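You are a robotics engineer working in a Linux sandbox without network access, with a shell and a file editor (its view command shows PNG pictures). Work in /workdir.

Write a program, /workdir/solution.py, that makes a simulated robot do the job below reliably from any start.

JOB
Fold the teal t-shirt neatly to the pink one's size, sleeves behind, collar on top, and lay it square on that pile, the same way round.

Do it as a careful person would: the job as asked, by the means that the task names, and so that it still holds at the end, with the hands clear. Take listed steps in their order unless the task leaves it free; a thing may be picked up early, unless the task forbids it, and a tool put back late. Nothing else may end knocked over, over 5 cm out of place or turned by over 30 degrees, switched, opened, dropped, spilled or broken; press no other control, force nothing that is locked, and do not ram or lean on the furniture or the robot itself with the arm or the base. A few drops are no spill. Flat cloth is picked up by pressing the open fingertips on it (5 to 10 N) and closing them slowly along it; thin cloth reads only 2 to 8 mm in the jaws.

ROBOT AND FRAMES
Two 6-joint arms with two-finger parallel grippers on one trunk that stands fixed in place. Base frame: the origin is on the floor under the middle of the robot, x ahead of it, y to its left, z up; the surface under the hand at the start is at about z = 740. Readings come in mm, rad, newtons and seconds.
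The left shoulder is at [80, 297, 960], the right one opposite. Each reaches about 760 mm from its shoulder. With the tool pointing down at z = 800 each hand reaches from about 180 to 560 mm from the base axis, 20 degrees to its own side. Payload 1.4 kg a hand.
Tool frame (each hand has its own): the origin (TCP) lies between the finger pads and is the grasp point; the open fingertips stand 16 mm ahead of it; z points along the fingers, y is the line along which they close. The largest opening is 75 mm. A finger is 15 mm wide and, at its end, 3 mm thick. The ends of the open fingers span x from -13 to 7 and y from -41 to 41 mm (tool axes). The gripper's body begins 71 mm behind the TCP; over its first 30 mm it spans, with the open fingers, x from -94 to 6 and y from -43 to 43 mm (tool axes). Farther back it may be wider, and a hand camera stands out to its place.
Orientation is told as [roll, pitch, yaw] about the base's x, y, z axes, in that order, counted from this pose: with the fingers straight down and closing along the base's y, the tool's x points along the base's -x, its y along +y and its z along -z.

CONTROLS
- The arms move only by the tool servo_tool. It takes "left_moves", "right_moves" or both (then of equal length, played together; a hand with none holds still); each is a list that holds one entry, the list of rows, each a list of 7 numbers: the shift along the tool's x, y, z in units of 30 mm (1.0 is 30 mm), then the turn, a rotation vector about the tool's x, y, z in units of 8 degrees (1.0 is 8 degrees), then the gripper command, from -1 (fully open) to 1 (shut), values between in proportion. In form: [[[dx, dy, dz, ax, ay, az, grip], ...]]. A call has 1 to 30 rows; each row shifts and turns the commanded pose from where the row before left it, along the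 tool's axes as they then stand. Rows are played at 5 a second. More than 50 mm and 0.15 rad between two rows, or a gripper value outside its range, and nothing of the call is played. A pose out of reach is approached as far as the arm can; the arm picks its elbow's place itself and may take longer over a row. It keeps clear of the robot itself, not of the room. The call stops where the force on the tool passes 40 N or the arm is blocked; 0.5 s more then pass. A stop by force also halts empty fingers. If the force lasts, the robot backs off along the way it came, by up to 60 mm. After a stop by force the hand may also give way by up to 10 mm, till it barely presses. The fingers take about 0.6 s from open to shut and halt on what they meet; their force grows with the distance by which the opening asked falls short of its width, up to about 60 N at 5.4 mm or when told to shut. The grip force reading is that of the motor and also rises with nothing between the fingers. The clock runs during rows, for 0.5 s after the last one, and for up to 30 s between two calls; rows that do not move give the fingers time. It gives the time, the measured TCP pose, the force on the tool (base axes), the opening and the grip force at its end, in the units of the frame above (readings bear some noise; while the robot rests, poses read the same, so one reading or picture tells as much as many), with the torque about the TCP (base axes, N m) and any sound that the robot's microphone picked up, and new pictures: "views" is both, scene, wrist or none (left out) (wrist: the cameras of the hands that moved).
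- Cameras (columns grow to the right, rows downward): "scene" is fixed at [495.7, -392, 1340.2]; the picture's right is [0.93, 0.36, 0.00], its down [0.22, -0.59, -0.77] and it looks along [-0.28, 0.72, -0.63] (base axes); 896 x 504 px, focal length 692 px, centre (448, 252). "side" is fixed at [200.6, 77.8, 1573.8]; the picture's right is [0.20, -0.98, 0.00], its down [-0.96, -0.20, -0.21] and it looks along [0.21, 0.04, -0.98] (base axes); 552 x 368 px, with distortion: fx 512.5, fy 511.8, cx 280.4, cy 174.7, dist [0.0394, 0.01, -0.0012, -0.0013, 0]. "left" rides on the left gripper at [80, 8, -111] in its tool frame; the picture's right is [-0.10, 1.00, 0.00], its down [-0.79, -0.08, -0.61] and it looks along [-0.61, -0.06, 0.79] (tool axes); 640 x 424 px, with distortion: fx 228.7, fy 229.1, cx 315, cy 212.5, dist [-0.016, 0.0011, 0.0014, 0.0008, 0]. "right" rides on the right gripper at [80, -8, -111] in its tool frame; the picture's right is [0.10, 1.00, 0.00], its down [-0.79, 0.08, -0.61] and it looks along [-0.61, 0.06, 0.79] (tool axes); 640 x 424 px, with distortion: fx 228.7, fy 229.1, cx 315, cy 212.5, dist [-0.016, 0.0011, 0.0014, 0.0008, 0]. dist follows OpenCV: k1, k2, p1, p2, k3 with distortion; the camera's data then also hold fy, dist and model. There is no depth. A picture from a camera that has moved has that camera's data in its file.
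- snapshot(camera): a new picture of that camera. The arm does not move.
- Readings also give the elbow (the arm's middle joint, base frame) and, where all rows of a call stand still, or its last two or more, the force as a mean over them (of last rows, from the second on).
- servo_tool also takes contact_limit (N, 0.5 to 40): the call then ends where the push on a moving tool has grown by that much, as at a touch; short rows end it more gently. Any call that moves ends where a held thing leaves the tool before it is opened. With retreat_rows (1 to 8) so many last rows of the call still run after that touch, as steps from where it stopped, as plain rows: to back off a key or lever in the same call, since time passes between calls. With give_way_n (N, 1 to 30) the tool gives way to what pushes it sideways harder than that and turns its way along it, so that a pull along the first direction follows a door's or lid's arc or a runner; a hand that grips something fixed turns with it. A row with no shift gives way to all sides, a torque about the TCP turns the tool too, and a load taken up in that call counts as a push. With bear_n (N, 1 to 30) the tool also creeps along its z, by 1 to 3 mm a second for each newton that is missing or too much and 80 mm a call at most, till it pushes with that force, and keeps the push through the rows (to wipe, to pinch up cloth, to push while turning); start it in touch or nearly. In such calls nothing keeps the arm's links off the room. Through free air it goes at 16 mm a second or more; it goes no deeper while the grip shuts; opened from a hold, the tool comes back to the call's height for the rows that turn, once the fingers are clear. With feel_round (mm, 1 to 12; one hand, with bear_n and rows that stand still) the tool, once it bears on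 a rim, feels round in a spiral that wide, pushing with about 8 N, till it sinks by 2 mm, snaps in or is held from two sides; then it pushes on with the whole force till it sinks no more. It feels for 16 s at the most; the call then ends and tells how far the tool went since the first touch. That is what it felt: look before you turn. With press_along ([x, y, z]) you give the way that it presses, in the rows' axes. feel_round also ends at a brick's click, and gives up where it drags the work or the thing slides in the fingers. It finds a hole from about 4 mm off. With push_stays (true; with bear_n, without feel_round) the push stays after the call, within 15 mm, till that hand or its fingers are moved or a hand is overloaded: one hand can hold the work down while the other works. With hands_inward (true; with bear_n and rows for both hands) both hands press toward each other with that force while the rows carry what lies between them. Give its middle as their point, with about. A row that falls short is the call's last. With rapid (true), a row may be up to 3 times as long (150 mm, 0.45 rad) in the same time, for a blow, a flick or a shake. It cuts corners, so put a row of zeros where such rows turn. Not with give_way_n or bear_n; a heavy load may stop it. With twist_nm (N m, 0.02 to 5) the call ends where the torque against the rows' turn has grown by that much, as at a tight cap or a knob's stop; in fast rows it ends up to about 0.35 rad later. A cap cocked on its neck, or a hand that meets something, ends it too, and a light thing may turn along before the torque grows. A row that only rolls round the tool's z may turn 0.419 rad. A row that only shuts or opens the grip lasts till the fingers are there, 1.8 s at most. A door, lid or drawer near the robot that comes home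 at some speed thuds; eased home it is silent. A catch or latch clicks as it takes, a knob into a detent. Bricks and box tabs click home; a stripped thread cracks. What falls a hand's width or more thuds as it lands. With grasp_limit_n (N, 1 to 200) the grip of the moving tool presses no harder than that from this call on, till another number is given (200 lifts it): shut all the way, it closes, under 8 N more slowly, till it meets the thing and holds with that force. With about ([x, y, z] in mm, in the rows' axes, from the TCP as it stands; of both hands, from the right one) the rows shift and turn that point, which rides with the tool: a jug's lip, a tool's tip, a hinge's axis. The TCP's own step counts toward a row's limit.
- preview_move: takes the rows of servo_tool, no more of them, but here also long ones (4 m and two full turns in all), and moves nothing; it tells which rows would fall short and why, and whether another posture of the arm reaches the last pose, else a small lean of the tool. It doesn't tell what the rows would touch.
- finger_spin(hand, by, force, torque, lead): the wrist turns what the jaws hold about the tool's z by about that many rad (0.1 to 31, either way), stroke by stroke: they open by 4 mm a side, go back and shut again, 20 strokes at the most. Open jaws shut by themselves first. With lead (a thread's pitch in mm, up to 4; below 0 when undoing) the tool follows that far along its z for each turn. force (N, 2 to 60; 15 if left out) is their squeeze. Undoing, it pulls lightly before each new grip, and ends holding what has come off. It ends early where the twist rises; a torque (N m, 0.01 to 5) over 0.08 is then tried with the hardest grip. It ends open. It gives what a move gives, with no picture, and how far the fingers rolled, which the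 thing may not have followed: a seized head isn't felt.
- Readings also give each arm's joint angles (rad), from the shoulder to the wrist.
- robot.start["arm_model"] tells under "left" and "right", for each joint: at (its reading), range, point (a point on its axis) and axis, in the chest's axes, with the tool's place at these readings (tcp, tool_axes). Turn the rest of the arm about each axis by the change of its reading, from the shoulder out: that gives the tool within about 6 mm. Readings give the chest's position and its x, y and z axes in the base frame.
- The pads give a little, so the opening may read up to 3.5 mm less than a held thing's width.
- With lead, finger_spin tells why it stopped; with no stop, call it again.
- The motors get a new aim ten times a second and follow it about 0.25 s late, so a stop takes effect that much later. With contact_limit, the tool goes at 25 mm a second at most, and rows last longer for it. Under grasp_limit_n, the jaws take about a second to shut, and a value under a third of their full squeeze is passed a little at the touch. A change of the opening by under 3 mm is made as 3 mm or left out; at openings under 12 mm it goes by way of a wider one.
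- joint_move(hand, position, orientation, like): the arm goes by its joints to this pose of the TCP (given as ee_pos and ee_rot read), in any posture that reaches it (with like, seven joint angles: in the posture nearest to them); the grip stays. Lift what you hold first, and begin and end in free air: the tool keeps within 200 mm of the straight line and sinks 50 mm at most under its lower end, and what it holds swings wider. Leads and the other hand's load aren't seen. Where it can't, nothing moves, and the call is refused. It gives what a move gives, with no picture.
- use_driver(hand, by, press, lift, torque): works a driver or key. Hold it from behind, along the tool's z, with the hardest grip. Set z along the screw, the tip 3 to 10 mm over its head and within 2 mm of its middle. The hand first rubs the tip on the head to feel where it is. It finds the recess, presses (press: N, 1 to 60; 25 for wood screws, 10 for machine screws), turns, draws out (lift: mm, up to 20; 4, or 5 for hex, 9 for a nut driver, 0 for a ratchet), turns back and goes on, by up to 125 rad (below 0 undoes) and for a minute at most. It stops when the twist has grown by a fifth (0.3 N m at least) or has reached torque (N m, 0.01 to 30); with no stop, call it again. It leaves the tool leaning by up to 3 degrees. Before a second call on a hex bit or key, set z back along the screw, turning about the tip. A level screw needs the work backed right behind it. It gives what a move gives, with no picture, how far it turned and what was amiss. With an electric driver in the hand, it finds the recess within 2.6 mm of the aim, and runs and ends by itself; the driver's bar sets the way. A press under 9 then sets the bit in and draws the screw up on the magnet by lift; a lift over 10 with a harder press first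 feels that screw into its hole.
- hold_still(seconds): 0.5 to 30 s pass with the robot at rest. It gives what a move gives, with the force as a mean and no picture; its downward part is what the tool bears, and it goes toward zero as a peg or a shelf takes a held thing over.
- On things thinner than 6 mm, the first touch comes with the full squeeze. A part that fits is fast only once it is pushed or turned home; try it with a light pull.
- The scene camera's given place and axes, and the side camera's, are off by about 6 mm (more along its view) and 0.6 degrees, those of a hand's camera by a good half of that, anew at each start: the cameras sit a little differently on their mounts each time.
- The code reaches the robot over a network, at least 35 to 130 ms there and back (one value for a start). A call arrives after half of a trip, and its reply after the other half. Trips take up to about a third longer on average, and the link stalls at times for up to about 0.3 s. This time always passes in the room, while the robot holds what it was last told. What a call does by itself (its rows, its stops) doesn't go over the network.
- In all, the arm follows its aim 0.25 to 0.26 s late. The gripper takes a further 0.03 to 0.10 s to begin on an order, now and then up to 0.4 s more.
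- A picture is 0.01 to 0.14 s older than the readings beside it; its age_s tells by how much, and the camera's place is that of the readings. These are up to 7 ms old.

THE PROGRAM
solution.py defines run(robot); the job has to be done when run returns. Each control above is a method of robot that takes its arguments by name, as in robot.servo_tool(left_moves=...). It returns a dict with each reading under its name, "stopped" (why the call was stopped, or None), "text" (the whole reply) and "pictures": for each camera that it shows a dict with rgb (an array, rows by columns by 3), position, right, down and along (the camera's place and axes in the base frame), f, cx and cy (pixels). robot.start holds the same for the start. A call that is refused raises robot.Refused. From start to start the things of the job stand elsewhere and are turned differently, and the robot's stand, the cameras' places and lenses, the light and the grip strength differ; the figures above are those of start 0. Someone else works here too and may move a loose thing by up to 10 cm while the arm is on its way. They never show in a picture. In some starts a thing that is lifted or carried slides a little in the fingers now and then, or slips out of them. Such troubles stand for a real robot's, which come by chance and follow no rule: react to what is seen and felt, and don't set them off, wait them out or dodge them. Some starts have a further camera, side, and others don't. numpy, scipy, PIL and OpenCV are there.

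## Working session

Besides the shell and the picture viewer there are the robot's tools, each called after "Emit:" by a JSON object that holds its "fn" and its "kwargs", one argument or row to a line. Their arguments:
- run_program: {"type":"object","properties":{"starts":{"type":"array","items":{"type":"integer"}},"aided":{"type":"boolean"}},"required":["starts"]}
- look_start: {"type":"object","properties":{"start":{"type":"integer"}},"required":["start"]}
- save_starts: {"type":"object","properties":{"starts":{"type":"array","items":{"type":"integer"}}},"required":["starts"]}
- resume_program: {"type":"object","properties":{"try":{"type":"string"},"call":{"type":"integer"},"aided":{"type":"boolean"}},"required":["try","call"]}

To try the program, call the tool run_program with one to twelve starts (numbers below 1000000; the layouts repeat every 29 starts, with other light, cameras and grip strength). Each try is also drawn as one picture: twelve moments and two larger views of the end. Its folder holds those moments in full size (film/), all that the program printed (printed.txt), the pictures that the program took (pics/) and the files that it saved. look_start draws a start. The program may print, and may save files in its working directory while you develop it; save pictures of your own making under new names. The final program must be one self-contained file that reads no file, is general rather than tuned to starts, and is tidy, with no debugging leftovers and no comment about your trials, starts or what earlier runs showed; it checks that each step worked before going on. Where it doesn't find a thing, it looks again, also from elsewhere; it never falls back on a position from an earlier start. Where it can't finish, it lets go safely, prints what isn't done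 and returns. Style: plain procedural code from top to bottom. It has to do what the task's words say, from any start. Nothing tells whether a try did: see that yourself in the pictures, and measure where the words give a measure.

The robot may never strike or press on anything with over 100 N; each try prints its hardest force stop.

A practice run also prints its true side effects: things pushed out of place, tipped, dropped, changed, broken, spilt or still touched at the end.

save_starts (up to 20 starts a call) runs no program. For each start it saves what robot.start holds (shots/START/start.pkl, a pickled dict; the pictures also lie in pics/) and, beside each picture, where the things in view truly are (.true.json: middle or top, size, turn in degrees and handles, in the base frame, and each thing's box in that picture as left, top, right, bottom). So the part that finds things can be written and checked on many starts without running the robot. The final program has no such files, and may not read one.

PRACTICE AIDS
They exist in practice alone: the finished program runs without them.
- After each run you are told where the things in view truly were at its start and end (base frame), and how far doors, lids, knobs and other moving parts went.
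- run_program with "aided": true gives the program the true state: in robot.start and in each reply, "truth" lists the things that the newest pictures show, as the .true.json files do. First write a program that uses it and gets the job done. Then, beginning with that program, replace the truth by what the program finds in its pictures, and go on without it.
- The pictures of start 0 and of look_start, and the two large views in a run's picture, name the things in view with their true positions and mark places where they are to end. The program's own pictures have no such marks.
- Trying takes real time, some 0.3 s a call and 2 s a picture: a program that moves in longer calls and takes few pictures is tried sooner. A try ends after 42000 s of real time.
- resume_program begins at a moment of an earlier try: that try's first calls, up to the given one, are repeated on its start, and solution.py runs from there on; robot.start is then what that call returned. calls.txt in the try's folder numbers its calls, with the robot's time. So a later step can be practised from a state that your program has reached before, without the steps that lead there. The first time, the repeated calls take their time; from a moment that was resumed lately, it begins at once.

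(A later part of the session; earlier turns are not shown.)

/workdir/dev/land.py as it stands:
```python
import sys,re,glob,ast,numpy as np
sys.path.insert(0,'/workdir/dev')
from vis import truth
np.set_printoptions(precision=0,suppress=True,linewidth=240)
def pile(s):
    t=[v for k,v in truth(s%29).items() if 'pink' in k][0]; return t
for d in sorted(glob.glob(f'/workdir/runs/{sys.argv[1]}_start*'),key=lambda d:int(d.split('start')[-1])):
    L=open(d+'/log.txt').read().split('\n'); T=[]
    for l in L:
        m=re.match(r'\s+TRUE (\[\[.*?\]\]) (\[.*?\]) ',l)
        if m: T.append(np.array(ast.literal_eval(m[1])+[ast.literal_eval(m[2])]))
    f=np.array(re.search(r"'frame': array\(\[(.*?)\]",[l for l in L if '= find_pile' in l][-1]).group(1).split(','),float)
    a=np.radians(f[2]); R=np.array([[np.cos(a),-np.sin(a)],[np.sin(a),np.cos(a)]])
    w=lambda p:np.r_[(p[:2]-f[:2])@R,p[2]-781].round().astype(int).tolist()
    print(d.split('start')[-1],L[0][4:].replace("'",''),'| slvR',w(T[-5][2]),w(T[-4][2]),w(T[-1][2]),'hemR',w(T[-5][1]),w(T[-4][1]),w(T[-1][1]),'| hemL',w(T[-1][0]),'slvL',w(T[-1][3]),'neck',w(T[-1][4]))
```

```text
truly, at the end (base frame, mm): teal t-shirt middle [376.0, -349.0, 795.0], its own corners (two of the hem, then the upper outer ends) [[502.0, -274.0, 783.0], [471.0, -361.0, 783.0], [368.0, -319.0, 782.0], [423.0, -360.0, 784.0]], the middle of its top edge [499.0, -348.0, 788.0], 28% lying open; white card box right front ear middle [212.0, -532.0, 741.0], turned to 0.0 degrees (shut 90.0, open 0.0); white card box front wall middle [313.0, -533.0, 741.0], turned to -0.0 degrees (shut 90.0, open 0.0); white card box right side middle [212.0, -623.0, 741.0], turned to 0.0 degrees (shut 90.0, open 0.0); white card box wall top middle [313.0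, -510.0, 741.0], turned to 0.0 degrees (shut 90.0, open 0.0); white card box inner wall middle [313.0, -488.0, 741.0], turned to 0.0 degrees (shut 90.0, open 0.0); white card box middle [313.0, -623.0, 741.0], turned 180.0 degrees; white card box right back ear middle [212.0, -713.0, 741.0], turned to 0.0 degrees (shut 90.0, open 0.0); white card box left front ear middle [413.0, -532.0, 741.0], turned to 0.0 degrees (shut 90.0, open 0.0); white card box back wall middle [313.0, -714.0, 741.0], turned to -0.0 degrees (shut 90.0, open 0.0); white card box left side middle [413.0, -623.0, 741.0], turned to 0.0 degrees (shut 90.0, open 0.0); folded pink t-shirt middle [391.0, -349.0, 771.0], turned -89.0 degrees; folded grey t-shirt middle [388.0, -346.0, 750.0], turned -92.0 degrees; brown heat tape middle [483.0, -520.0, 748.0], turned -90.0 degrees; white card box left back ear middle [413.0, -713.0, 741.0], turned to 0.0 degrees (shut 90.0, open 0.0); blue tin middle [483.0, -610.0, 748.0], turned -90.0 degrees
truly, parts that move: white card box inner wall turns from 90 (shut) to 0 (open) degrees: 0 at the start, 0 to 0 on the way, 0 at the end; white card box wall top turns from 90 (shut) to 0 (open) degrees: 0 at the start, 0 to 0 on the way, 0 at the end; white card box front wall turns from 90 (shut) to 0 (open) degrees: -0 at the start, -0 to -0 on the way, -0 at the end; white card box left front ear turns from 90 (shut) to 0 (open) degrees: 0 at the start, 0 to 0 on the way, 0 at the end; white card box left side turns from 90 (shut) to 0 (open) degrees: 0 at the start, 0 to 0 on the way, 0 at the end; white card box left back ear turns from 90 (shut) to 0 (open) degrees: 0 at the start, 0 to 0 on the way, 0 at the end; white card box back wall turns from 90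 (shut) to 0 (open) degrees: -0 at the start, -0 to -0 on the way, -0 at the end; white card box right front ear turns from 90 (shut) to 0 (open) degrees: 0 at the start, 0 to 0 on the way, 0 at the end
beyond the far, left, near and right edge: [ 6.  3.  6. 22.]

start 21: the program ran to its end; ended at 155 s after 91 calls; force stops 0; side effects: none; picture: runs/017_start21/film.png
truly, at the start (base frame, mm): teal t-shirt middle [447.0, 95.0, 742.0], its own corners (two of the hem, then the upper outer ends) [[187.0, 277.0, 742.0], [187.0, -87.0, 743.0], [574.0, -180.0, 743.0], [574.0, 369.0, 743.0]], the middle of its top edge [671.0, 95.0, 742.0], 100% lying open; folded pink t-shirt middle [396.0, -340.0, 771.0], turned -78.0 degrees; folded grey t-shirt middle [396.0, -330.0, 750.0], turned -80.0 degrees
truly, at the end (base frame, mm): teal t-shirt middle [397.0, -341.0, 794.0], its own corners (two of the hem, then the upper outer ends) [[501.0, -248.0, 779.0], [491.0, -329.0, 783.0], [388.0, -309.0, 782.0], [439.0, -346.0, 786.0]], the middle of its top edge [512.0, -305.0, 791.0], 29% lying open; white card box right front ear middle [212.0, -532.0, 741.0], turned to 0.0 degrees (shut 90.0, open 0.0); white card box front wall middle [313.0, -533.0, 741.0], turned to -0.0 degrees (shut 90.0, open 0.0); white card box wall top middle [313.0, -510.0, 741.0], turned to 0.0 degrees (shut 90.0, open 0.0); white card box inner wall middle [313.0, -488.0, 741.0], turned to 0.0 degrees (shut 90.0, open 0.0); white card box right side middle [212.0, -623.0, 741.0], turned to 0.0 degrees (shut 90.0, open 0.0); white card box middle [313.0, -623.0, 741.0], turned 180.0 degrees; white card box left front ear middle [413.0, -532.0, 741.0], turned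 to 0.0 degrees (shut 90.0, open 0.0); white card box right back ear middle [212.0, -713.0, 741.0], turned to 0.0 degrees (shut 90.0, open 0.0); white card box back wall middle [313.0, -714.0, 741.0], turned to -0.0 degrees (shut 90.0, open 0.0); white card box left side middle [413.0, -623.0, 741.0], turned to 0.0 degrees (shut 90.0, open 0.0); folded pink t-shirt middle [396.0, -340.0, 771.0], turned -78.0 degrees; brown heat tape middle [483.0, -520.0, 748.0], turned -90.0 degrees; folded grey t-shirt middle [396.0, -330.0, 750.0], turned -80.0 degrees; blue tin middle [483.0, -610.0, 748.0], turned -90.0 degrees; white card box left back ear middle [413.0, -713.0, 741.0], turned to 0.0 degrees (shut 90.0, open 0.0)
truly, parts that move: white card box inner wall turns from 90 (shut) to 0 (open) degrees: 0 at the start, 0 to 0 on the way, 0 at the end; white card box wall top turns from 90 (shut) to 0 (open) degrees: 0 at the start, 0 to 0 on the way, 0 at the end; white card box right front ear turns from 90 (shut) to 0 (open) degrees: 0 at the start, 0 to 0 on the way, 0 at the end; white card box front wall turns from 90 (shut) to 0 (open) degrees: -0 at the start, -0 to -0 on the way, -0 at the end; white card box left front ear turns from 90 (shut) to 0 (open) degrees: 0 at the start, 0 to 0 on the way, 0 at the end; white card box right side turns from 90 (shut) to 0 (open) degrees: 0 at the start, 0 to 0 on the way, 0 at the end; white card box left side turns from 90 (shut) to 0 (open) degrees: 0 at the start, 0 to 0 on the way, 0 at the end; white card box right back ear turns from 90 (shut) to 0 (open) degrees: 0 at the start, 0 to 0 on the way, 0 at the end
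beyond the far, left, near and right edge: [ 15.  18. -11.  36.]
```

```bash
cd /workdir; python3 dev/fin.py 017; python3 dev/land.py 017; for d in runs/017_start*; do grep "take_side/pinch/set" $d/log.txt | awk '{printf "%s %s | ", $4, $(NF-1)}'; echo $d; done; grep -l refused runs/017*/log.txt
```

```text
1 {} | slvR [-20, 59, 60] [-16, 42, 4] [-16, 42, 1] hemR [82, 102, 132] [92, -10, 6] [92, -10, 2] | hemL [117, 72, 4] slvL [48, 3, 3] neck [108, 13, 3]
2 {SPAN: {left: 8, right: 183}} | slvR [15, 50, 55] [4, 46, 6] [5, 47, 2] hemR [100, 85, 133] [96, -16, 2] [96, -16, 2] | hemL [119, 85, 1] slvL [49, -1, 7] neck [113, 17, 5]
4 {STRETCH: 10} | slvR [-36, 31, 72] [-42, 13, 3] [-42, 13, 1] hemR [77, 80, 127] [74, -29, 2] [73, -28, 2] | hemL [104, 53, 2] slvL [0, -23, 7] neck [103, -3, 7]
7 {STRETCH: 10} | slvR [-10, 43, 53] [-26, 36, 3] [-26, 36, 1] hemR [81, 95, 122] [76, -10, 2] [75, -10, 2] | hemL [110, 75, 2] slvL [27, -7, 3] neck [104, 2, 7]
8 {SPAN: {left: 14, right: 195}} | slvR [-6, 34, 68] [1, 17, 5] [2, 18, 1] hemR [70, 104, 135] [84, -17, 2] [85, -15, 2] | hemL [110, 58, 2] slvL [13, -17, 15] neck [120, 13, 4]
11 {SPAN: {left: 2, right: 195}} | slvR [-20, 41, 65] [-14, 17, 1] [-14, 17, 1] hemR [29, 137, 124] [39, 12, 4] [37, 13, 2] | hemL [98, 39, 2] slvL [52, 29, 2] neck [115, 6, 5]
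12 {SPAN: {left: 8, right: 207}} | slvR [15, 50, 59] [13, 36, 6] [13, 36, 1] hemR [103, 94, 144] [108, -22, 2] [109, -22, 2] | hemL [128, 48, 1] slvL [47, -16, 14] neck [118, 25, 10]
13 {} | slvR [17, 51, 41] [28, 37, 3] [28, 37, 1] hemR [76, 102, 112] [95, -16, 2] [95, -16, 2] | hemL [111, 90, 2] slvL [27, -7, 21] neck [121, 4, 5]
17 {} | slvR [-28, 36, 17] [-42, 64, 2] [-42, 64, 1] hemR [71, 80, 84] [66, 22, 13] [64, 28, 7] | hemL [98, 102, -5] slvL [27, -1, 11] neck [90, -38, 6]
21 {} | slvR [10, 51, 59] [5, 38, 3] [5, 38, 1] hemR [98, 98, 133] [101, -5, 2] [100, -5, 2] | hemL [129, 71, -2] slvL [46, -9, 5] neck [126, 13, 10]
22 {} | slvR [-4, 52, 53] [-2, 43, 6] [-2, 44, 1] hemR [81, 86, 122] [85, -12, 2] [84, -12, 2] | hemL [106, 95, 2] slvL [32, 14, 9] neck [108, 17, 6]
27 {} | slvR [15, 35, 61] [6, 40, 4] [6, 40, 1] hemR [99, 70, 135] [104, -34, 2] [104, -34, 2] | hemL [115, 69, 2] slvL [30, -8, 7] neck [122, 11, 5]
l 5.5 | r 5.8 | runs/017_start1
l 3.2 | l 22.2 | l 6.5 | r 4.0 | runs/017_start11
l 4.2 | r 4.2 | runs/017_start12
l 4.2 | r 4.9 | runs/017_start13
l 3.9 | r 4.6 | runs/017_start17
l 3.8 | r 6.5 | runs/017_start2
l 5.2 | r 5.6 | runs/017_start21
l 5.1 | r 5.3 | runs/017_start22
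l 3.9 | r 5.1 | runs/017_start27
l 3.0 | l 21.9 | l 5.7 | r 4.8 | runs/017_start4
l 3.8 | r 5.3 | runs/017_start7
l 2.9 | l 22.0 | l 5.5 | r 4.6 | runs/017_start8
```

View /tmp/top.png

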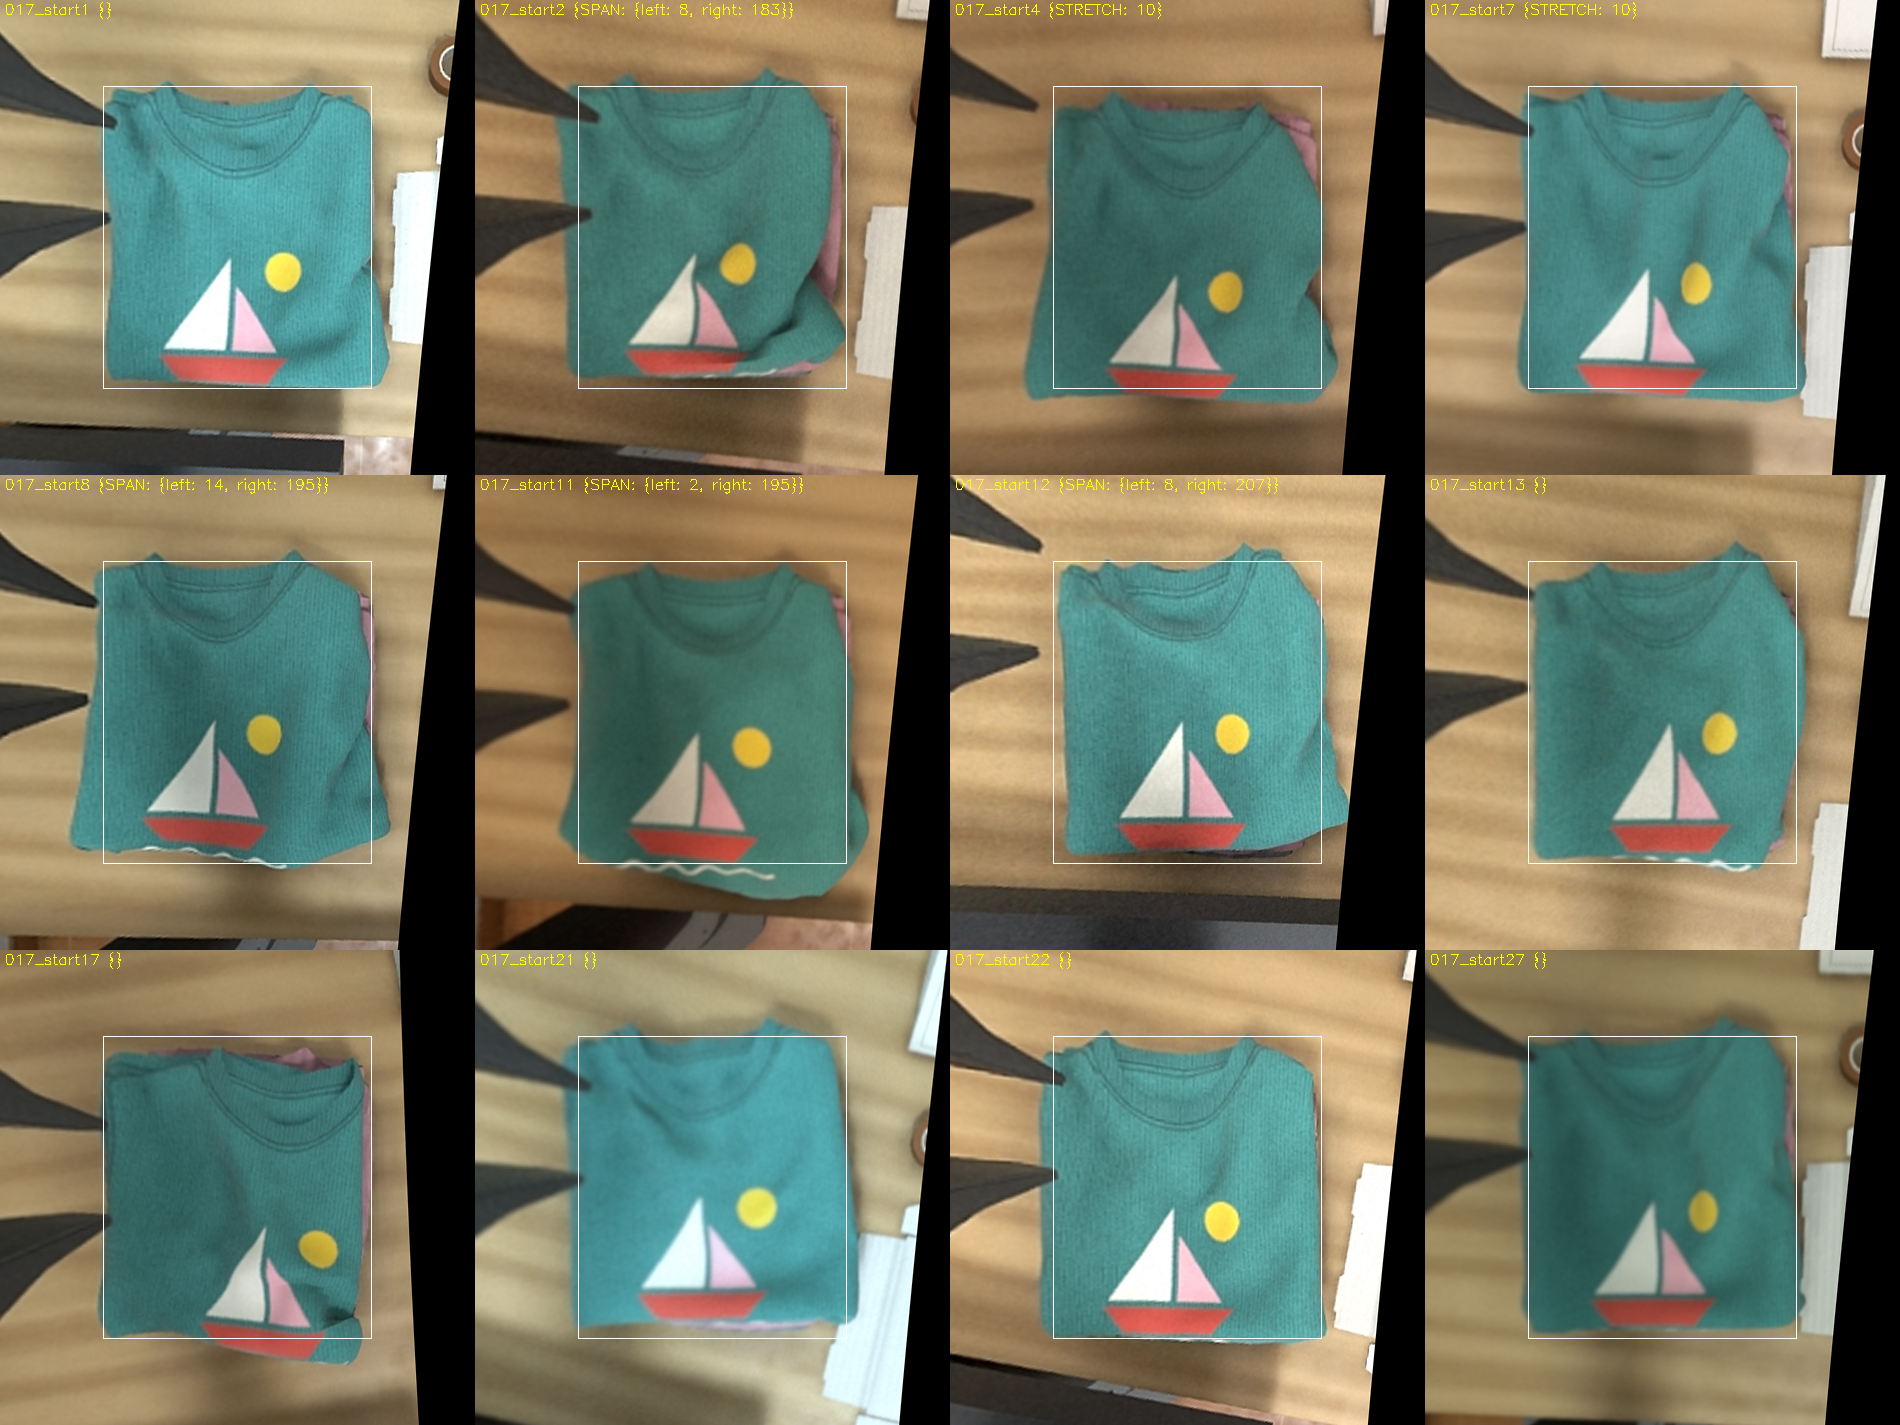

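```bash
cd /workdir; wc -l src/*.py dev/x_dev.py dev/var.py; cat dev/mk.sh; cat src/a_head.py src/b_kin.py src/c_move.py
```

```text
   59 src/a_head.py
  146 src/b_kin.py
   72 src/c_move.py
  190 src/d_see.py
  237 src/e_job.py
   66 dev/x_dev.py
    2 dev/var.py
  772 total
cd /workdir; cat src/a_head.py src/b_kin.py src/c_move.py src/d_see.py src/e_job.py dev/x_dev.py dev/var.py > solution.py
"""Folds the teal t-shirt and lays it on the pile of folded shirts.

Both hands lift the shirt by its right fold line and lay it down to and fro, which tucks both sides and
sleeves behind. They then lift that strip by its middle and lay it, halved, on the pile. Every grasp and
the lay on the pile are aimed by the camera of the hand that does them.

Lengths are in mm and angles in degrees. A frame on the table is (x, y, heading); on a shirt, u runs from
the hem to the collar and v to the left. A hand's aim is (x, y, z, yaw, tilt) of its fingertips.
"""
import cv2
import numpy as np
from scipy.optimize import least_squares
from scipy.spatial import cKDTree
from scipy.spatial.transform import Rotation as Rot, Slerp

LEFT, RIGHT = HANDS = ('left', 'right')
SIDE = {LEFT: 1.0, RIGHT: -1.0}
MOUNT = {hand: np.array([60, 300 * SIDE[hand], 960]) for hand in HANDS}
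LINKS = np.array([20, 264, 252.3, 74])   # from the mount to the shoulder, the elbow, the wrist's first and its second joint
UP = np.array([0, 0, 1.0])
DOWN = np.diag([-1.0, 1.0, -1.0])       # tool axes with the fingers straight down
TIP = 16.0                              # fingertips ahead of the TCP
WRIST = np.array([-44, 0, -166 - TIP])  # from the fingertips, in the tool's axes
TABLE = 740.0
CLOTH = TABLE + 2                       # top of the flat shirt
PILE_RIM = TABLE + 31                   # middle of the top shirt's rounded edge
PILE_TOP = TABLE + 41
CORNER = np.array([50.0, -700.0])       # where pictures from above begin
TEAL = np.array([-0.57, -0.02])         # the shirt's tints in white light

HALF_SHIRT = [(0, 182), (292, 183), (293, 189), (281, 218), (286, 226), (377, 281), (386, 277), (447, 177),
              (466, 133), (485, 80), (500, 57), (491, 42), (487, 28), (484, 0)]
SHIRT = np.array(HALF_SHIRT + [(u, -v) for u, v in HALF_SHIRT[-2::-1]], float)

HALVED = np.array([(0, 182), (250, 182), (250, -182), (0, -182)], float)

OVERVIEW = {LEFT: np.array([305.0, 150, 1000, -12, 0, 0]), RIGHT: np.array([280.0, -100, 1000, 8, -5, 0])}
ASIDE = {LEFT: np.array([260.0, 335, 1000, 0, 0, 0]), RIGHT: np.array([260.0, -420, 1000, 0, 0, 0])}
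SURVEY = {LEFT: [(367, 110, 946, 59, -13, -1), (333, -10, 968, 36, 37, 70), (280, 170, 940, 29, -7, 64),
                 (400, 285, 1040, -27, 56, -62), (458, 285, 936, -91, -5, 1)],
          RIGHT: [(337, -134, 923, -12, -15, -8), (310, 130, 989, -18, 44, -68), (263, -27, 943, 36, 35, 67), (287, -44, 910, 79, -10, 3)]}
ERROR_SIZES = np.array([2, 1, 1.5, 2.5, 1.5, 2.5, 15, 10, 4, 4, 3, 6])
VIEW_NOISE = np.array([0.5, 0.5, 0.5, 2.3, 2.3, 2.3])
RISE = 0
PINCH = 42                              # opening from which the cloth is pinched up
MIDDLE = 250
WIDE = 155
NECK = 231
SPAN = {LEFT: 8, RIGHT: 195}
STRETCH = 2
ASKEW = 0
AHEAD = 6
NARROWER = 4
TAUT = 3
TURN = 8
LAND = 93
SWING = 66
REACH = 780
SPEED = 110


# ---------------------------------------------------------------- arm geometry

def heading(degrees):
    return np.array([np.cos(np.radians(degrees)), np.sin(np.radians(degrees))])


def aim_at(spot, z, yaw, tilt=0, roll=0):
    return np.array([*spot, z, yaw, tilt, roll], float)


def tool_axes(yaw, tilt, roll):
    """Tool turned by yaw about the vertical, its fingers pointing ahead by tilt and to the right by roll."""
    return Rot.from_euler('ZXY', [yaw, -roll, -tilt], degrees=True).as_matrix() @ DOWN


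def outward(hand, point):
    """The level direction from the hand's shoulder to the point."""
    way = np.r_[point[:2] - MOUNT[hand][:2], 0]
    return way / np.linalg.norm(way)


def arm_angles(hand, tip, axes):
    """For each of these tool axes with the fingertips at tip: the arm's angles from the shoulder out, and its stretch."""
    x, z = axes[:, :, 0], axes[:, :, 2]
    wrist = tip + axes @ WRIST - MOUNT[hand]
    turn = np.arctan2(wrist[:, 1], wrist[:, 0])
    out = np.c_[np.cos(turn), np.sin(turn), 0 * turn]
    sideways = np.arcsin(np.clip(np.cross(out, z)[:, 2], -1, 1))
    pitch = np.arctan2((z * out).sum(1), z[:, 2]) % (2 * np.pi)
    ahead = (wrist * out).sum(1) - LINKS[0] - LINKS[3] * np.sin(pitch)
    up = wrist[:, 2] - LINKS[3] * np.cos(pitch)
    stretch = (ahead ** 2 + up ** 2 - LINKS[1] ** 2 - LINKS[2] ** 2) / (2 * LINKS[1] * LINKS[2])
    bend = np.arccos(np.clip(stretch, -1, 1))
    shoulder = np.arctan2(ahead, up) - np.arctan2(LINKS[2] * np.sin(bend), LINKS[1] + LINKS[2] * np.cos(bend))
    front = np.cos(pitch)[:, None] * out - np.sin(pitch)[:, None] * UP
    roll = np.arctan2((np.cross(front, x) * z).sum(1), (front * x).sum(1))
    return np.array([turn, shoulder, bend, pitch - shoulder - bend, sideways, roll, stretch])


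def effects(hand, tip, axes):
    """How each error of an arm turns (rows 0 to 2) and shifts (rows 3 to 5) its hand's camera about the fingertips.

    The errors are those of its six joints, of the place of the whole arm, and of the camera's place on the gripper.
    """
    turn, *bends = arm_angles(hand, tip, axes[None])[:4, 0]
    out, across = np.array([[np.cos(turn), np.sin(turn), 0], [-np.sin(turn), np.cos(turn), 0]])
    links = [np.sin(slope) * out + np.cos(slope) * UP for slope in (np.pi / 2, *np.cumsum(bends))]
    points = MOUNT[hand] + np.cumsum([0 * UP, *(LINKS[:, None] * links), 0 * UP], axis=0)
    pins = np.array([UP, across, across, across, np.cross(across, links[3]), axes[:, 2]])
    return np.block([[pins.T, np.zeros((3, 6))], [np.radians(np.cross(pins, tip - points)).T, np.eye(3), axes]])


def misreading(rig, hand, tip, axes):
    """The shift and the turn that take a pose of the fingertips as it is read to the true one."""
    twist = effects(hand, tip, axes)[:, :9] @ rig['errors'][hand][:9]
    return twist[3:], Rot.from_rotvec(twist[:3], degrees=True).as_matrix()


def room(hand, tip, axes):
    """How far (about in rad) each of these tool axes, with the fingertips at tip, is from the arm's limits."""
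    _, _, bend, nod, sideways, roll, stretch = arm_angles(hand, tip, axes)
    joints = [3 * (0.97 - stretch), 2.76 - bend, 1.5 - abs(nod - 0.24), 1.45 - abs(sideways), 2.0 - abs(roll)]
    bulk = np.array([[80, 0, -127], [-75, 20, -101], [-75, -20, -101], [-10, 25, -101], [-10, -25, -101]])
    points = tip + np.einsum('nij,kj->nki', axes, bulk)
    stand = np.maximum(points[..., 0] - 182, points[..., 2] - 865) - [8, 31, 31, 23, 23]
    return np.min(joints + [stand.min(1) / 100], axis=0)


def posture(hand, tip, wanted, before):
    """Tool axes within reach that are nearest to those wanted: leaned along the arm and turned as little as may be."""
    if room(hand, tip, wanted[None])[0] > 0.03:
        return wanted
    lean, sway, turn = (a.ravel() for a in np.meshgrid(np.arange(-20, 96, 3.0), np.arange(-24, 25, 6.0), np.arange(-48, 49, 8.0)))
    x, y, _ = outward(hand, tip)
    axes = (Rot.from_rotvec(np.outer(lean, [y, -x, 0]) + np.outer(sway, [x, y, 0]), degrees=True)
            * Rot.from_rotvec(np.outer(turn, [0, 0, 1]), degrees=True)).as_matrix() @ wanted
    jump = np.degrees(np.arccos(np.clip((np.einsum('nij,ij->n', axes, before) - 1) / 2, -1, 1)))
    cost = lean ** 2 + 2 * sway ** 2 + 2 * turn ** 2 + jump ** 2 + 1e6 * np.maximum(0.03 - room(hand, tip, axes), 0)
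    return axes[cost.argmin()]


def as_read(rig, hand, aim):
    """The fingertips' place and the tool's axes as they will be read when the hand is truly at aim."""
    tip, axes = np.array(aim[:3], float), tool_axes(*aim[3:])
    shift, turn = misreading(rig, hand, tip, axes)
    return tip - shift, turn.T @ axes


def least_tilt(rig, hand, spot, yaw):
    """The smallest tilt with which the hand reaches this spot of the table at ease."""
    for tilt in range(46):
        tip, axes = as_read(rig, hand, aim_at(spot, TABLE, yaw, tilt))
        if room(hand, tip, axes[None])[0] > 0.06:
            break
    return tilt


def read_pose(rig, hand):
    """Where the fingertips are read to be, and the tool's axes."""
    axes = Rot.from_euler('xyz', rig['now'][hand + '_ee_rot']).as_matrix() @ DOWN
    return np.array(rig['now'][hand + '_ee_pos']) + TIP * axes[:, 2], axes


def fingertips(rig, hand):
    tip, axes = read_pose(rig, hand)
    return tip + misreading(rig, hand, tip, axes)[0]


def grip_value(opening):
    return float(np.clip(1 - opening / 37.5, -1, 1))


def plan(rig, keys, speed):
    """Poses, row by row, through keys, each of which maps the hands that move to their aims; and each key's row."""
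    hands = list(keys[0])
    tips = {h: [read_pose(rig, h)[0]] for h in hands}
    axes = {h: [read_pose(rig, h)[1]] for h in hands}
    last = {h: np.r_[fingertips(rig, h), rig['aim'][h][3:]] for h in hands}
    marks = []
    for key in keys:
        change = {h: np.array(key[h], float) - last[h] for h in hands}
        steps = int(max(np.abs(change[h] * [1, 1, 1, 2, 2, 2]).max() for h in hands) / 35) + 1
        for h in hands:
            for share in np.arange(1, steps + 1) / steps:
                tip, wanted = as_read(rig, h, last[h] + share * change[h])
                tips[h].append(tip)
                axes[h].append(posture(h, tip, wanted, axes[h][-1]))
            last[h] = np.array(key[h], float)
        marks.append(len(tips[hands[0]]) - 1)
    turns = {h: Rot.from_matrix(axes[h]) for h in hands}
    effort = np.max([np.linalg.norm(np.diff(tips[h], axis=0), axis=1) / (speed / 5) for h in hands]
                    + [(turns[h][:-1].inv() * turns[h][1:]).magnitude() / 0.13 for h in hands], axis=0)
    clock = np.r_[0, np.cumsum(effort + 1e-6)]
    pace = np.r_[0, 0.5, np.ones(int(clock[-1])), 0.5]
    times = np.minimum(np.cumsum(pace) / pace.sum(), 1) * clock[-1]
    path = {h: (np.array([np.interp(times, clock, c) for c in np.transpose(tips[h])]).T,
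                Slerp(clock, turns[h])(times).as_matrix()) for h in hands}
    return path, np.searchsorted(times, clock[marks] - 1e-6)


def rows_along(tips, axes, opening):
    shifts = np.einsum('nij,ni->nj', axes[:-1], np.diff(tips - TIP * axes[:, :, 2], axis=0)) / 30
    turns = Rot.from_matrix(axes[:-1].transpose(0, 2, 1) @ axes[1:]).as_rotvec(degrees=True) / 8
    return np.c_[shifts, turns, np.full(len(shifts), grip_value(opening))].tolist()


# ---------------------------------------------------------------- moving

class Trouble(Exception):
    """A step of the job did not work."""


def play(rig, rows, **options):
    try:
        rig['now'] = rig['robot'].servo_tool(**{hand + '_moves': [rows[hand]] for hand in rows}, **options)
    except rig['robot'].Refused as refusal:
        rig['now'] = dict(rig['robot'].hold_still(seconds=0.5), stopped='refused: %s' % refusal)


def holds(rig, hand):
    return rig['opening'][hand] == 0 and 1.2 < rig['now'][hand + '_grip_width'] < 12


def glide(rig, keys, speed=220, watch=True):
    """Moves the hands through keys, and makes sure that those which hold the shirt keep it."""
    holding = [hand for hand in HANDS if holds(rig, hand) and (watch or hand not in keys[0])]
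    for _ in range(3):
        path, marks = plan(rig, keys, speed)
        for first in range(0, marks[-1], 30):
            part = slice(first, first + 31)
            play(rig, {h: rows_along(tips[part], axes[part], rig['opening'][h]) for h, (tips, axes) in path.items()})
            lost = [hand for hand in holding if not holds(rig, hand)]
            if rig['now']['stopped'] or lost:
                break
        row = first + np.argmin(sum(np.linalg.norm(path[h][0][part] - read_pose(rig, h)[0], axis=1) for h in path))
        reached = min(np.searchsorted(marks, row), len(keys) - 1)
        rig['aim'].update({h: np.array(keys[reached if rig['now']['stopped'] or lost else -1][h], float) for h in path})
        if lost:
            raise Trouble('the shirt slipped out of the %s hand' % lost[0])
        if not rig['now']['stopped']:
            return
        if not any(word in rig['now']['stopped'] for word in ('left the tool', 'refused')):
            break
        keys = keys[reached:]
    raise Trouble('an arm was stopped: ' + rig['now']['stopped'])


def shift(rig, hands, steps, watch=True):
    """Moves the hands by steps, each counted from where they are now."""
    tips = {h: fingertips(rig, h) for h in hands}
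    glide(rig, [{h: (*(tips[h] + step), *rig['aim'][h][3:]) for h in hands} for step in steps], 125, watch)


def skid(rig, hand):
    """The way, in the tool's axes, by which the soft arm lets the fingertips skid under the pinching force."""
    tip, axes = read_pose(rig, hand)
    out = outward(hand, tip)
    return (5 + 36 * (axes[:, 2] @ out)) * out @ axes


def bear(rig, hand, openings, against_skid):
    """Presses the fingertips straight down while the fingers go through the openings."""
    step = -against_skid * skid(rig, hand) / 30 / len(openings)
    rows = [[*(step + [0.01 * (-1) ** i, 0, 0]).tolist(), 0, 0, 0, grip_value(opening)] for i, opening in enumerate(openings)]
    play(rig, {hand: rows}, bear_n=6, press_along=(-read_pose(rig, hand)[1][2]).tolist())


def set_fingers(rig, hands, opening):
    rig['opening'].update({h: opening for h in hands})
    play(rig, {h: [[0, 0, 0, 0, 0, 0, grip_value(opening)]] * 2 for h in hands})


def let_go(rig, hands, away=(0, 0)):
    """Opens the fingers just enough and draws them off the cloth, a little toward away and then up."""
    set_fingers(rig, hands, 22)
    shift(rig, hands, [(*away, 12), (*away, 70)])
```

```bash
cd /workdir; cat src/d_see.py
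```

```text
# ---------------------------------------------------------------- seeing

def place(frame, points):
    """Points given in a frame on the table, in the base frame."""
    cos, sin = heading(frame[2])
    return np.asarray(points, float)[..., :2] @ [[cos, sin], [-sin, cos]] + frame[:2]


def within(frame, points):
    """Points given in the base frame, in a frame on the table."""
    cos, sin = heading(frame[2])
    return (np.asarray(points, float)[..., :2] - frame[:2]) @ [[cos, -sin], [sin, cos]]


def along_outline(corners, z):
    """Points 1 mm apart round a polygon, at the height z."""
    ring = np.vstack([corners, corners[:1]])
    way = np.r_[0, np.cumsum(np.linalg.norm(np.diff(ring, axis=0), axis=1))]
    at = np.arange(0, way[-1])
    return np.c_[np.interp(at, way, ring[:, 0]), np.interp(at, way, ring[:, 1]), np.full(len(at), z)]


OUTLINE = along_outline(SHIRT, CLOTH)
HALVED_OUTLINE = along_outline(HALVED, CLOTH + 2)
COLLAR = OUTLINE[OUTLINE[:, 0] > 475] + [-484, 0, 4]


def tints(rgb):
    """Red and blue against green, as logarithms, so that shade does not change them."""
    shade = np.log(cv2.GaussianBlur(rgb.astype(np.float32), (0, 0), 1.0) + 6)
    return shade[..., [0, 2]] - shade[..., [1]]


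def colour_cast(picture):
    """How far a camera's colours are off, as the teal shirt shows it."""
    tint = tints(picture['rgb']).reshape(-1, 2)
    teal = tint[tint[:, 0] < -0.38]
    return np.median(teal, axis=0) - TEAL if len(teal) > 2000 else np.zeros(2)


def to_pixels(view, points):
    seen = (points - view['position']) @ view['axes'].T
    return seen[:, :2] / np.maximum(seen[:, 2:], 1.0) * np.diag(view['lens'])[:2] + view['lens'][:2, 2]


def to_level(view, pixels, z):
    rays = np.c_[pixels, np.ones(len(pixels))] @ np.linalg.inv(view['lens']).T @ view['axes']
    return view['position'] + rays * (z - view['position'][2]) / np.minimum(rays[:, 2:], -1e-3)


def read_picture(picture, cast):
    """A picture without its lens distortion, sorted into colours."""
    lens = np.array([[picture['f'], 0, picture['cx']], [0, picture.get('fy', picture['f']), picture['cy']], [0, 0, 1]])
    rgb = cv2.undistort(picture['rgb'], lens, np.array(picture.get('dist', np.zeros(5)), float))
    red, blue = np.moveaxis(tints(rgb) - cast, -1, 0)
    sure = (red < -0.38) & (abs(blue) < 0.15)
    teal = (red < -0.2) & grown(sure, 3)
    position = np.array(picture['position'], float)
    return dict(lens=lens, position=position, pivot=position, free=np.ones_like(teal), teal=teal,
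                axes=np.array([picture['right'], picture['down'], picture['along']], float),
                wood=(red > 0.04) & (red < 0.42) & (blue < -0.16),
                pink=(red + blue > 0.12) & (blue > -0.1) & (red < 0.6) & (rgb[..., 0] > 70))


def gripper_mask(view, tip, axes, opening):
    """The part of a hand camera's picture that its gripper may hide."""
    ends = [(x, y * (opening / 2 + 7), 4) for x in (-17, 11) for y in (-1, 1)]
    body = [(x, y * 54, z) for x in (-96, 10) for y in (-1, 1) for z in (-75, -117)]
    hull = cv2.convexHull(to_pixels(view, tip + np.array(ends + body) @ axes.T).astype(np.int32))
    return cv2.fillConvexPoly(np.zeros(view['teal'].shape, np.uint8), hull, 1) > 0


def grown(mask, pixels):
    return cv2.dilate(mask.astype(np.uint8), np.ones((2 * pixels + 1, 2 * pixels + 1))) > 0


def displaced(view, turn, shift):
    """The view with its camera turned about the pivot and shifted."""
    pivot = view['pivot'] + shift
    return dict(view, axes=view['axes'] @ turn.T, pivot=pivot, position=pivot + turn @ (view['position'] - view['pivot']))


def leaned(view, lean):
    """The view with its camera turned about the x and y axes by lean[:2], and raised by lean[2]."""
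    return displaced(view, Rot.from_rotvec([*lean[:2], 0], degrees=True).as_matrix(), [0, 0, lean[2]])


def rim_of(inside, outside):
    """Pixels on the rim of the patches of inside where outside borders them, and the rim's normals there."""
    soft = cv2.GaussianBlur(inside.astype(np.float32), (0, 0), 1.5)
    rims = cv2.findContours((soft > 0.5).astype(np.uint8), cv2.RETR_LIST, cv2.CHAIN_APPROX_NONE)[0]
    pixels = np.vstack([np.zeros((0, 2), int)] + [rim[:, 0] for rim in rims if len(rim) > 30])
    pixels = pixels[np.pad(grown(outside, 4)[3:-3, 3:-3], 3)[pixels[:, 1], pixels[:, 0]]]
    slope = np.dstack(np.gradient(soft)[::-1])[pixels[:, 1], pixels[:, 0]]
    normals = -slope / (np.linalg.norm(slope, axis=1, keepdims=True) + 1e-6)
    return pixels + 0.5 * normals, normals


def from_above(view, picture, z, step):
    """The picture as seen from above on the level z: cell (i, j) lies at step * (i, j) + CORNER."""
    cells = np.moveaxis(np.mgrid[:int(900 / step), :int(1300 / step)], 0, -1)
    points = np.c_[(step * cells + CORNER).reshape(-1, 2), np.full(cells.size // 2, z)]
    pixels = to_pixels(view, points).reshape(cells.shape).astype(np.float32)
    return cv2.remap(picture.astype(np.float32), pixels, None, cv2.INTER_LINEAR)


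def largest_patch(view, mask, z):
    """Points 2 mm apart that fill the hull of the mask's largest patch on the level z."""
    top = (from_above(view, mask, z, 2) > 0.5).astype(np.uint8)
    rims = cv2.findContours(cv2.morphologyEx(top, cv2.MORPH_OPEN, np.ones((3, 3))), cv2.RETR_EXTERNAL, cv2.CHAIN_APPROX_SIMPLE)[0]
    patch = np.zeros_like(top)
    if rims:
        cv2.fillPoly(patch, [cv2.convexHull(max(rims, key=cv2.contourArea))], 1)
    return 2.0 * np.argwhere(patch) + CORNER


def measure(patch, near):
    """The frame in the middle of a four-sided patch, headed about along near; its length, and its widths along it."""
    edge = cv2.minAreaRect(patch.astype(np.float32))[2]
    frame = np.r_[patch.mean(0), near + (edge - near + 45) % 90 - 45]
    for _ in range(3):
        u, v = within(frame, patch).T
        bands = np.linspace(u.min() + 45, u.max() - 45, 9)
        sides = np.array([(v[abs(u - band) < 3].min(), v[abs(u - band) < 3].max()) for band in bands])
        slope, offset = np.polyfit(bands, sides.mean(1), 1)
        frame = np.r_[place(frame, [(u.min() + u.max()) / 2, offset]), frame[2] + np.degrees(slope)]
    return frame, np.ptp(u), np.ptp(sides, axis=1)


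def flat_rim(view):
    return rim_of(view['teal'], view['wood'])


def pile_rim(view):
    return rim_of(view['pink'], ~grown(view['teal'] | ~view['free'], 9))


def model_of(view, rim, frame, z):
    """A rim as points in the frame, to find the same thing again from elsewhere."""
    points = within(frame, to_level(view, rim[0], z))
    return np.c_[points, np.full(len(points), z)]


def match(view, rim, model, frame, doubt=1.0):
    """Lays the model's points on the rim. The camera may lean a little, the more the greater the doubt about it.

    Returns the model's frame, the lean, and the share of the model in view that has met the rim.
    """
    pixels, normals = rim
    if len(pixels) < 60:
        return np.array(frame), np.zeros(3), 0.0

    def drawn(guess, points):
        return to_pixels(leaned(view, guess[3:]), np.c_[place(guess, points), points[:, 2]])

    def misses(guess, points, weight):
        return np.r_[weight * ((drawn(guess, points) - pixels) * normals).sum(1), (guess - start) / leeway]

    guess = start = np.r_[frame, 0, 0, 0].astype(float)
    leeway = np.r_[10, 10, 3, doubt * np.array([0.05, 0.05, 0.3])]
    for reach in (25, 25, 18, 12, 8, 8, 5, 3, 2, 2):
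        gaps, nearest = cKDTree(drawn(guess, model)).query(pixels)
        guess = least_squares(misses, guess, args=(model[nearest], 1 / (1 + (gaps / reach) ** 2)), max_nfev=4).x
    spots = drawn(guess, model)
    inside = spots[(spots > 0).all(1) & (spots < np.array(view['free'].shape[::-1]) - 1).all(1)]
    inside = inside[view['free'][inside[:, 1].astype(int), inside[:, 0].astype(int)]]
    return guess[:3], guess[3:], (cKDTree(pixels).query(inside)[0] < 3).sum() / max(len(inside), 150)


def search_shirt(view, model, headings, doubt=1.0):
    """The best match of the flat shirt's outline, or of a model that is the upper part of it, anywhere in view."""
    top = from_above(view, view['teal'] * 1.0 - view['wood'], CLOTH, 5)
    cells = 5.0 * np.moveaxis(np.mgrid[-70:71, -70:71], 0, -1)
    rim, fits = flat_rim(view), []
    for angle in headings:
        frame = np.r_[-300 * heading(angle), angle]
        shape = cv2.fillPoly(np.zeros(cells.shape[:2], np.uint8), [(place(frame, SHIRT)[:, ::-1] / 5 + 70).round().astype(np.int32)], 1)
        stencil = (2.0 * shape - grown(shape, 8)) * (within(frame, cells)[..., 0] > model[:, 0].min() - 40)
        score = cv2.filter2D(top, -1, stencil.astype(np.float32), borderType=cv2.BORDER_CONSTANT)
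        frame[:2] += 5.0 * np.array(np.unravel_index(score.argmax(), score.shape)) + CORNER
        fits.append(match(view, rim, model, frame, doubt))
    return max(fits, key=lambda fit: fit[2])


def stirred(before, after):
    """Whether the shirt has moved between two pictures of a fixed camera."""
    changed = before['teal'] & after['wood'] | before['wood'] & after['teal']
    return (~grown(~changed, 4)).sum() > 150
```

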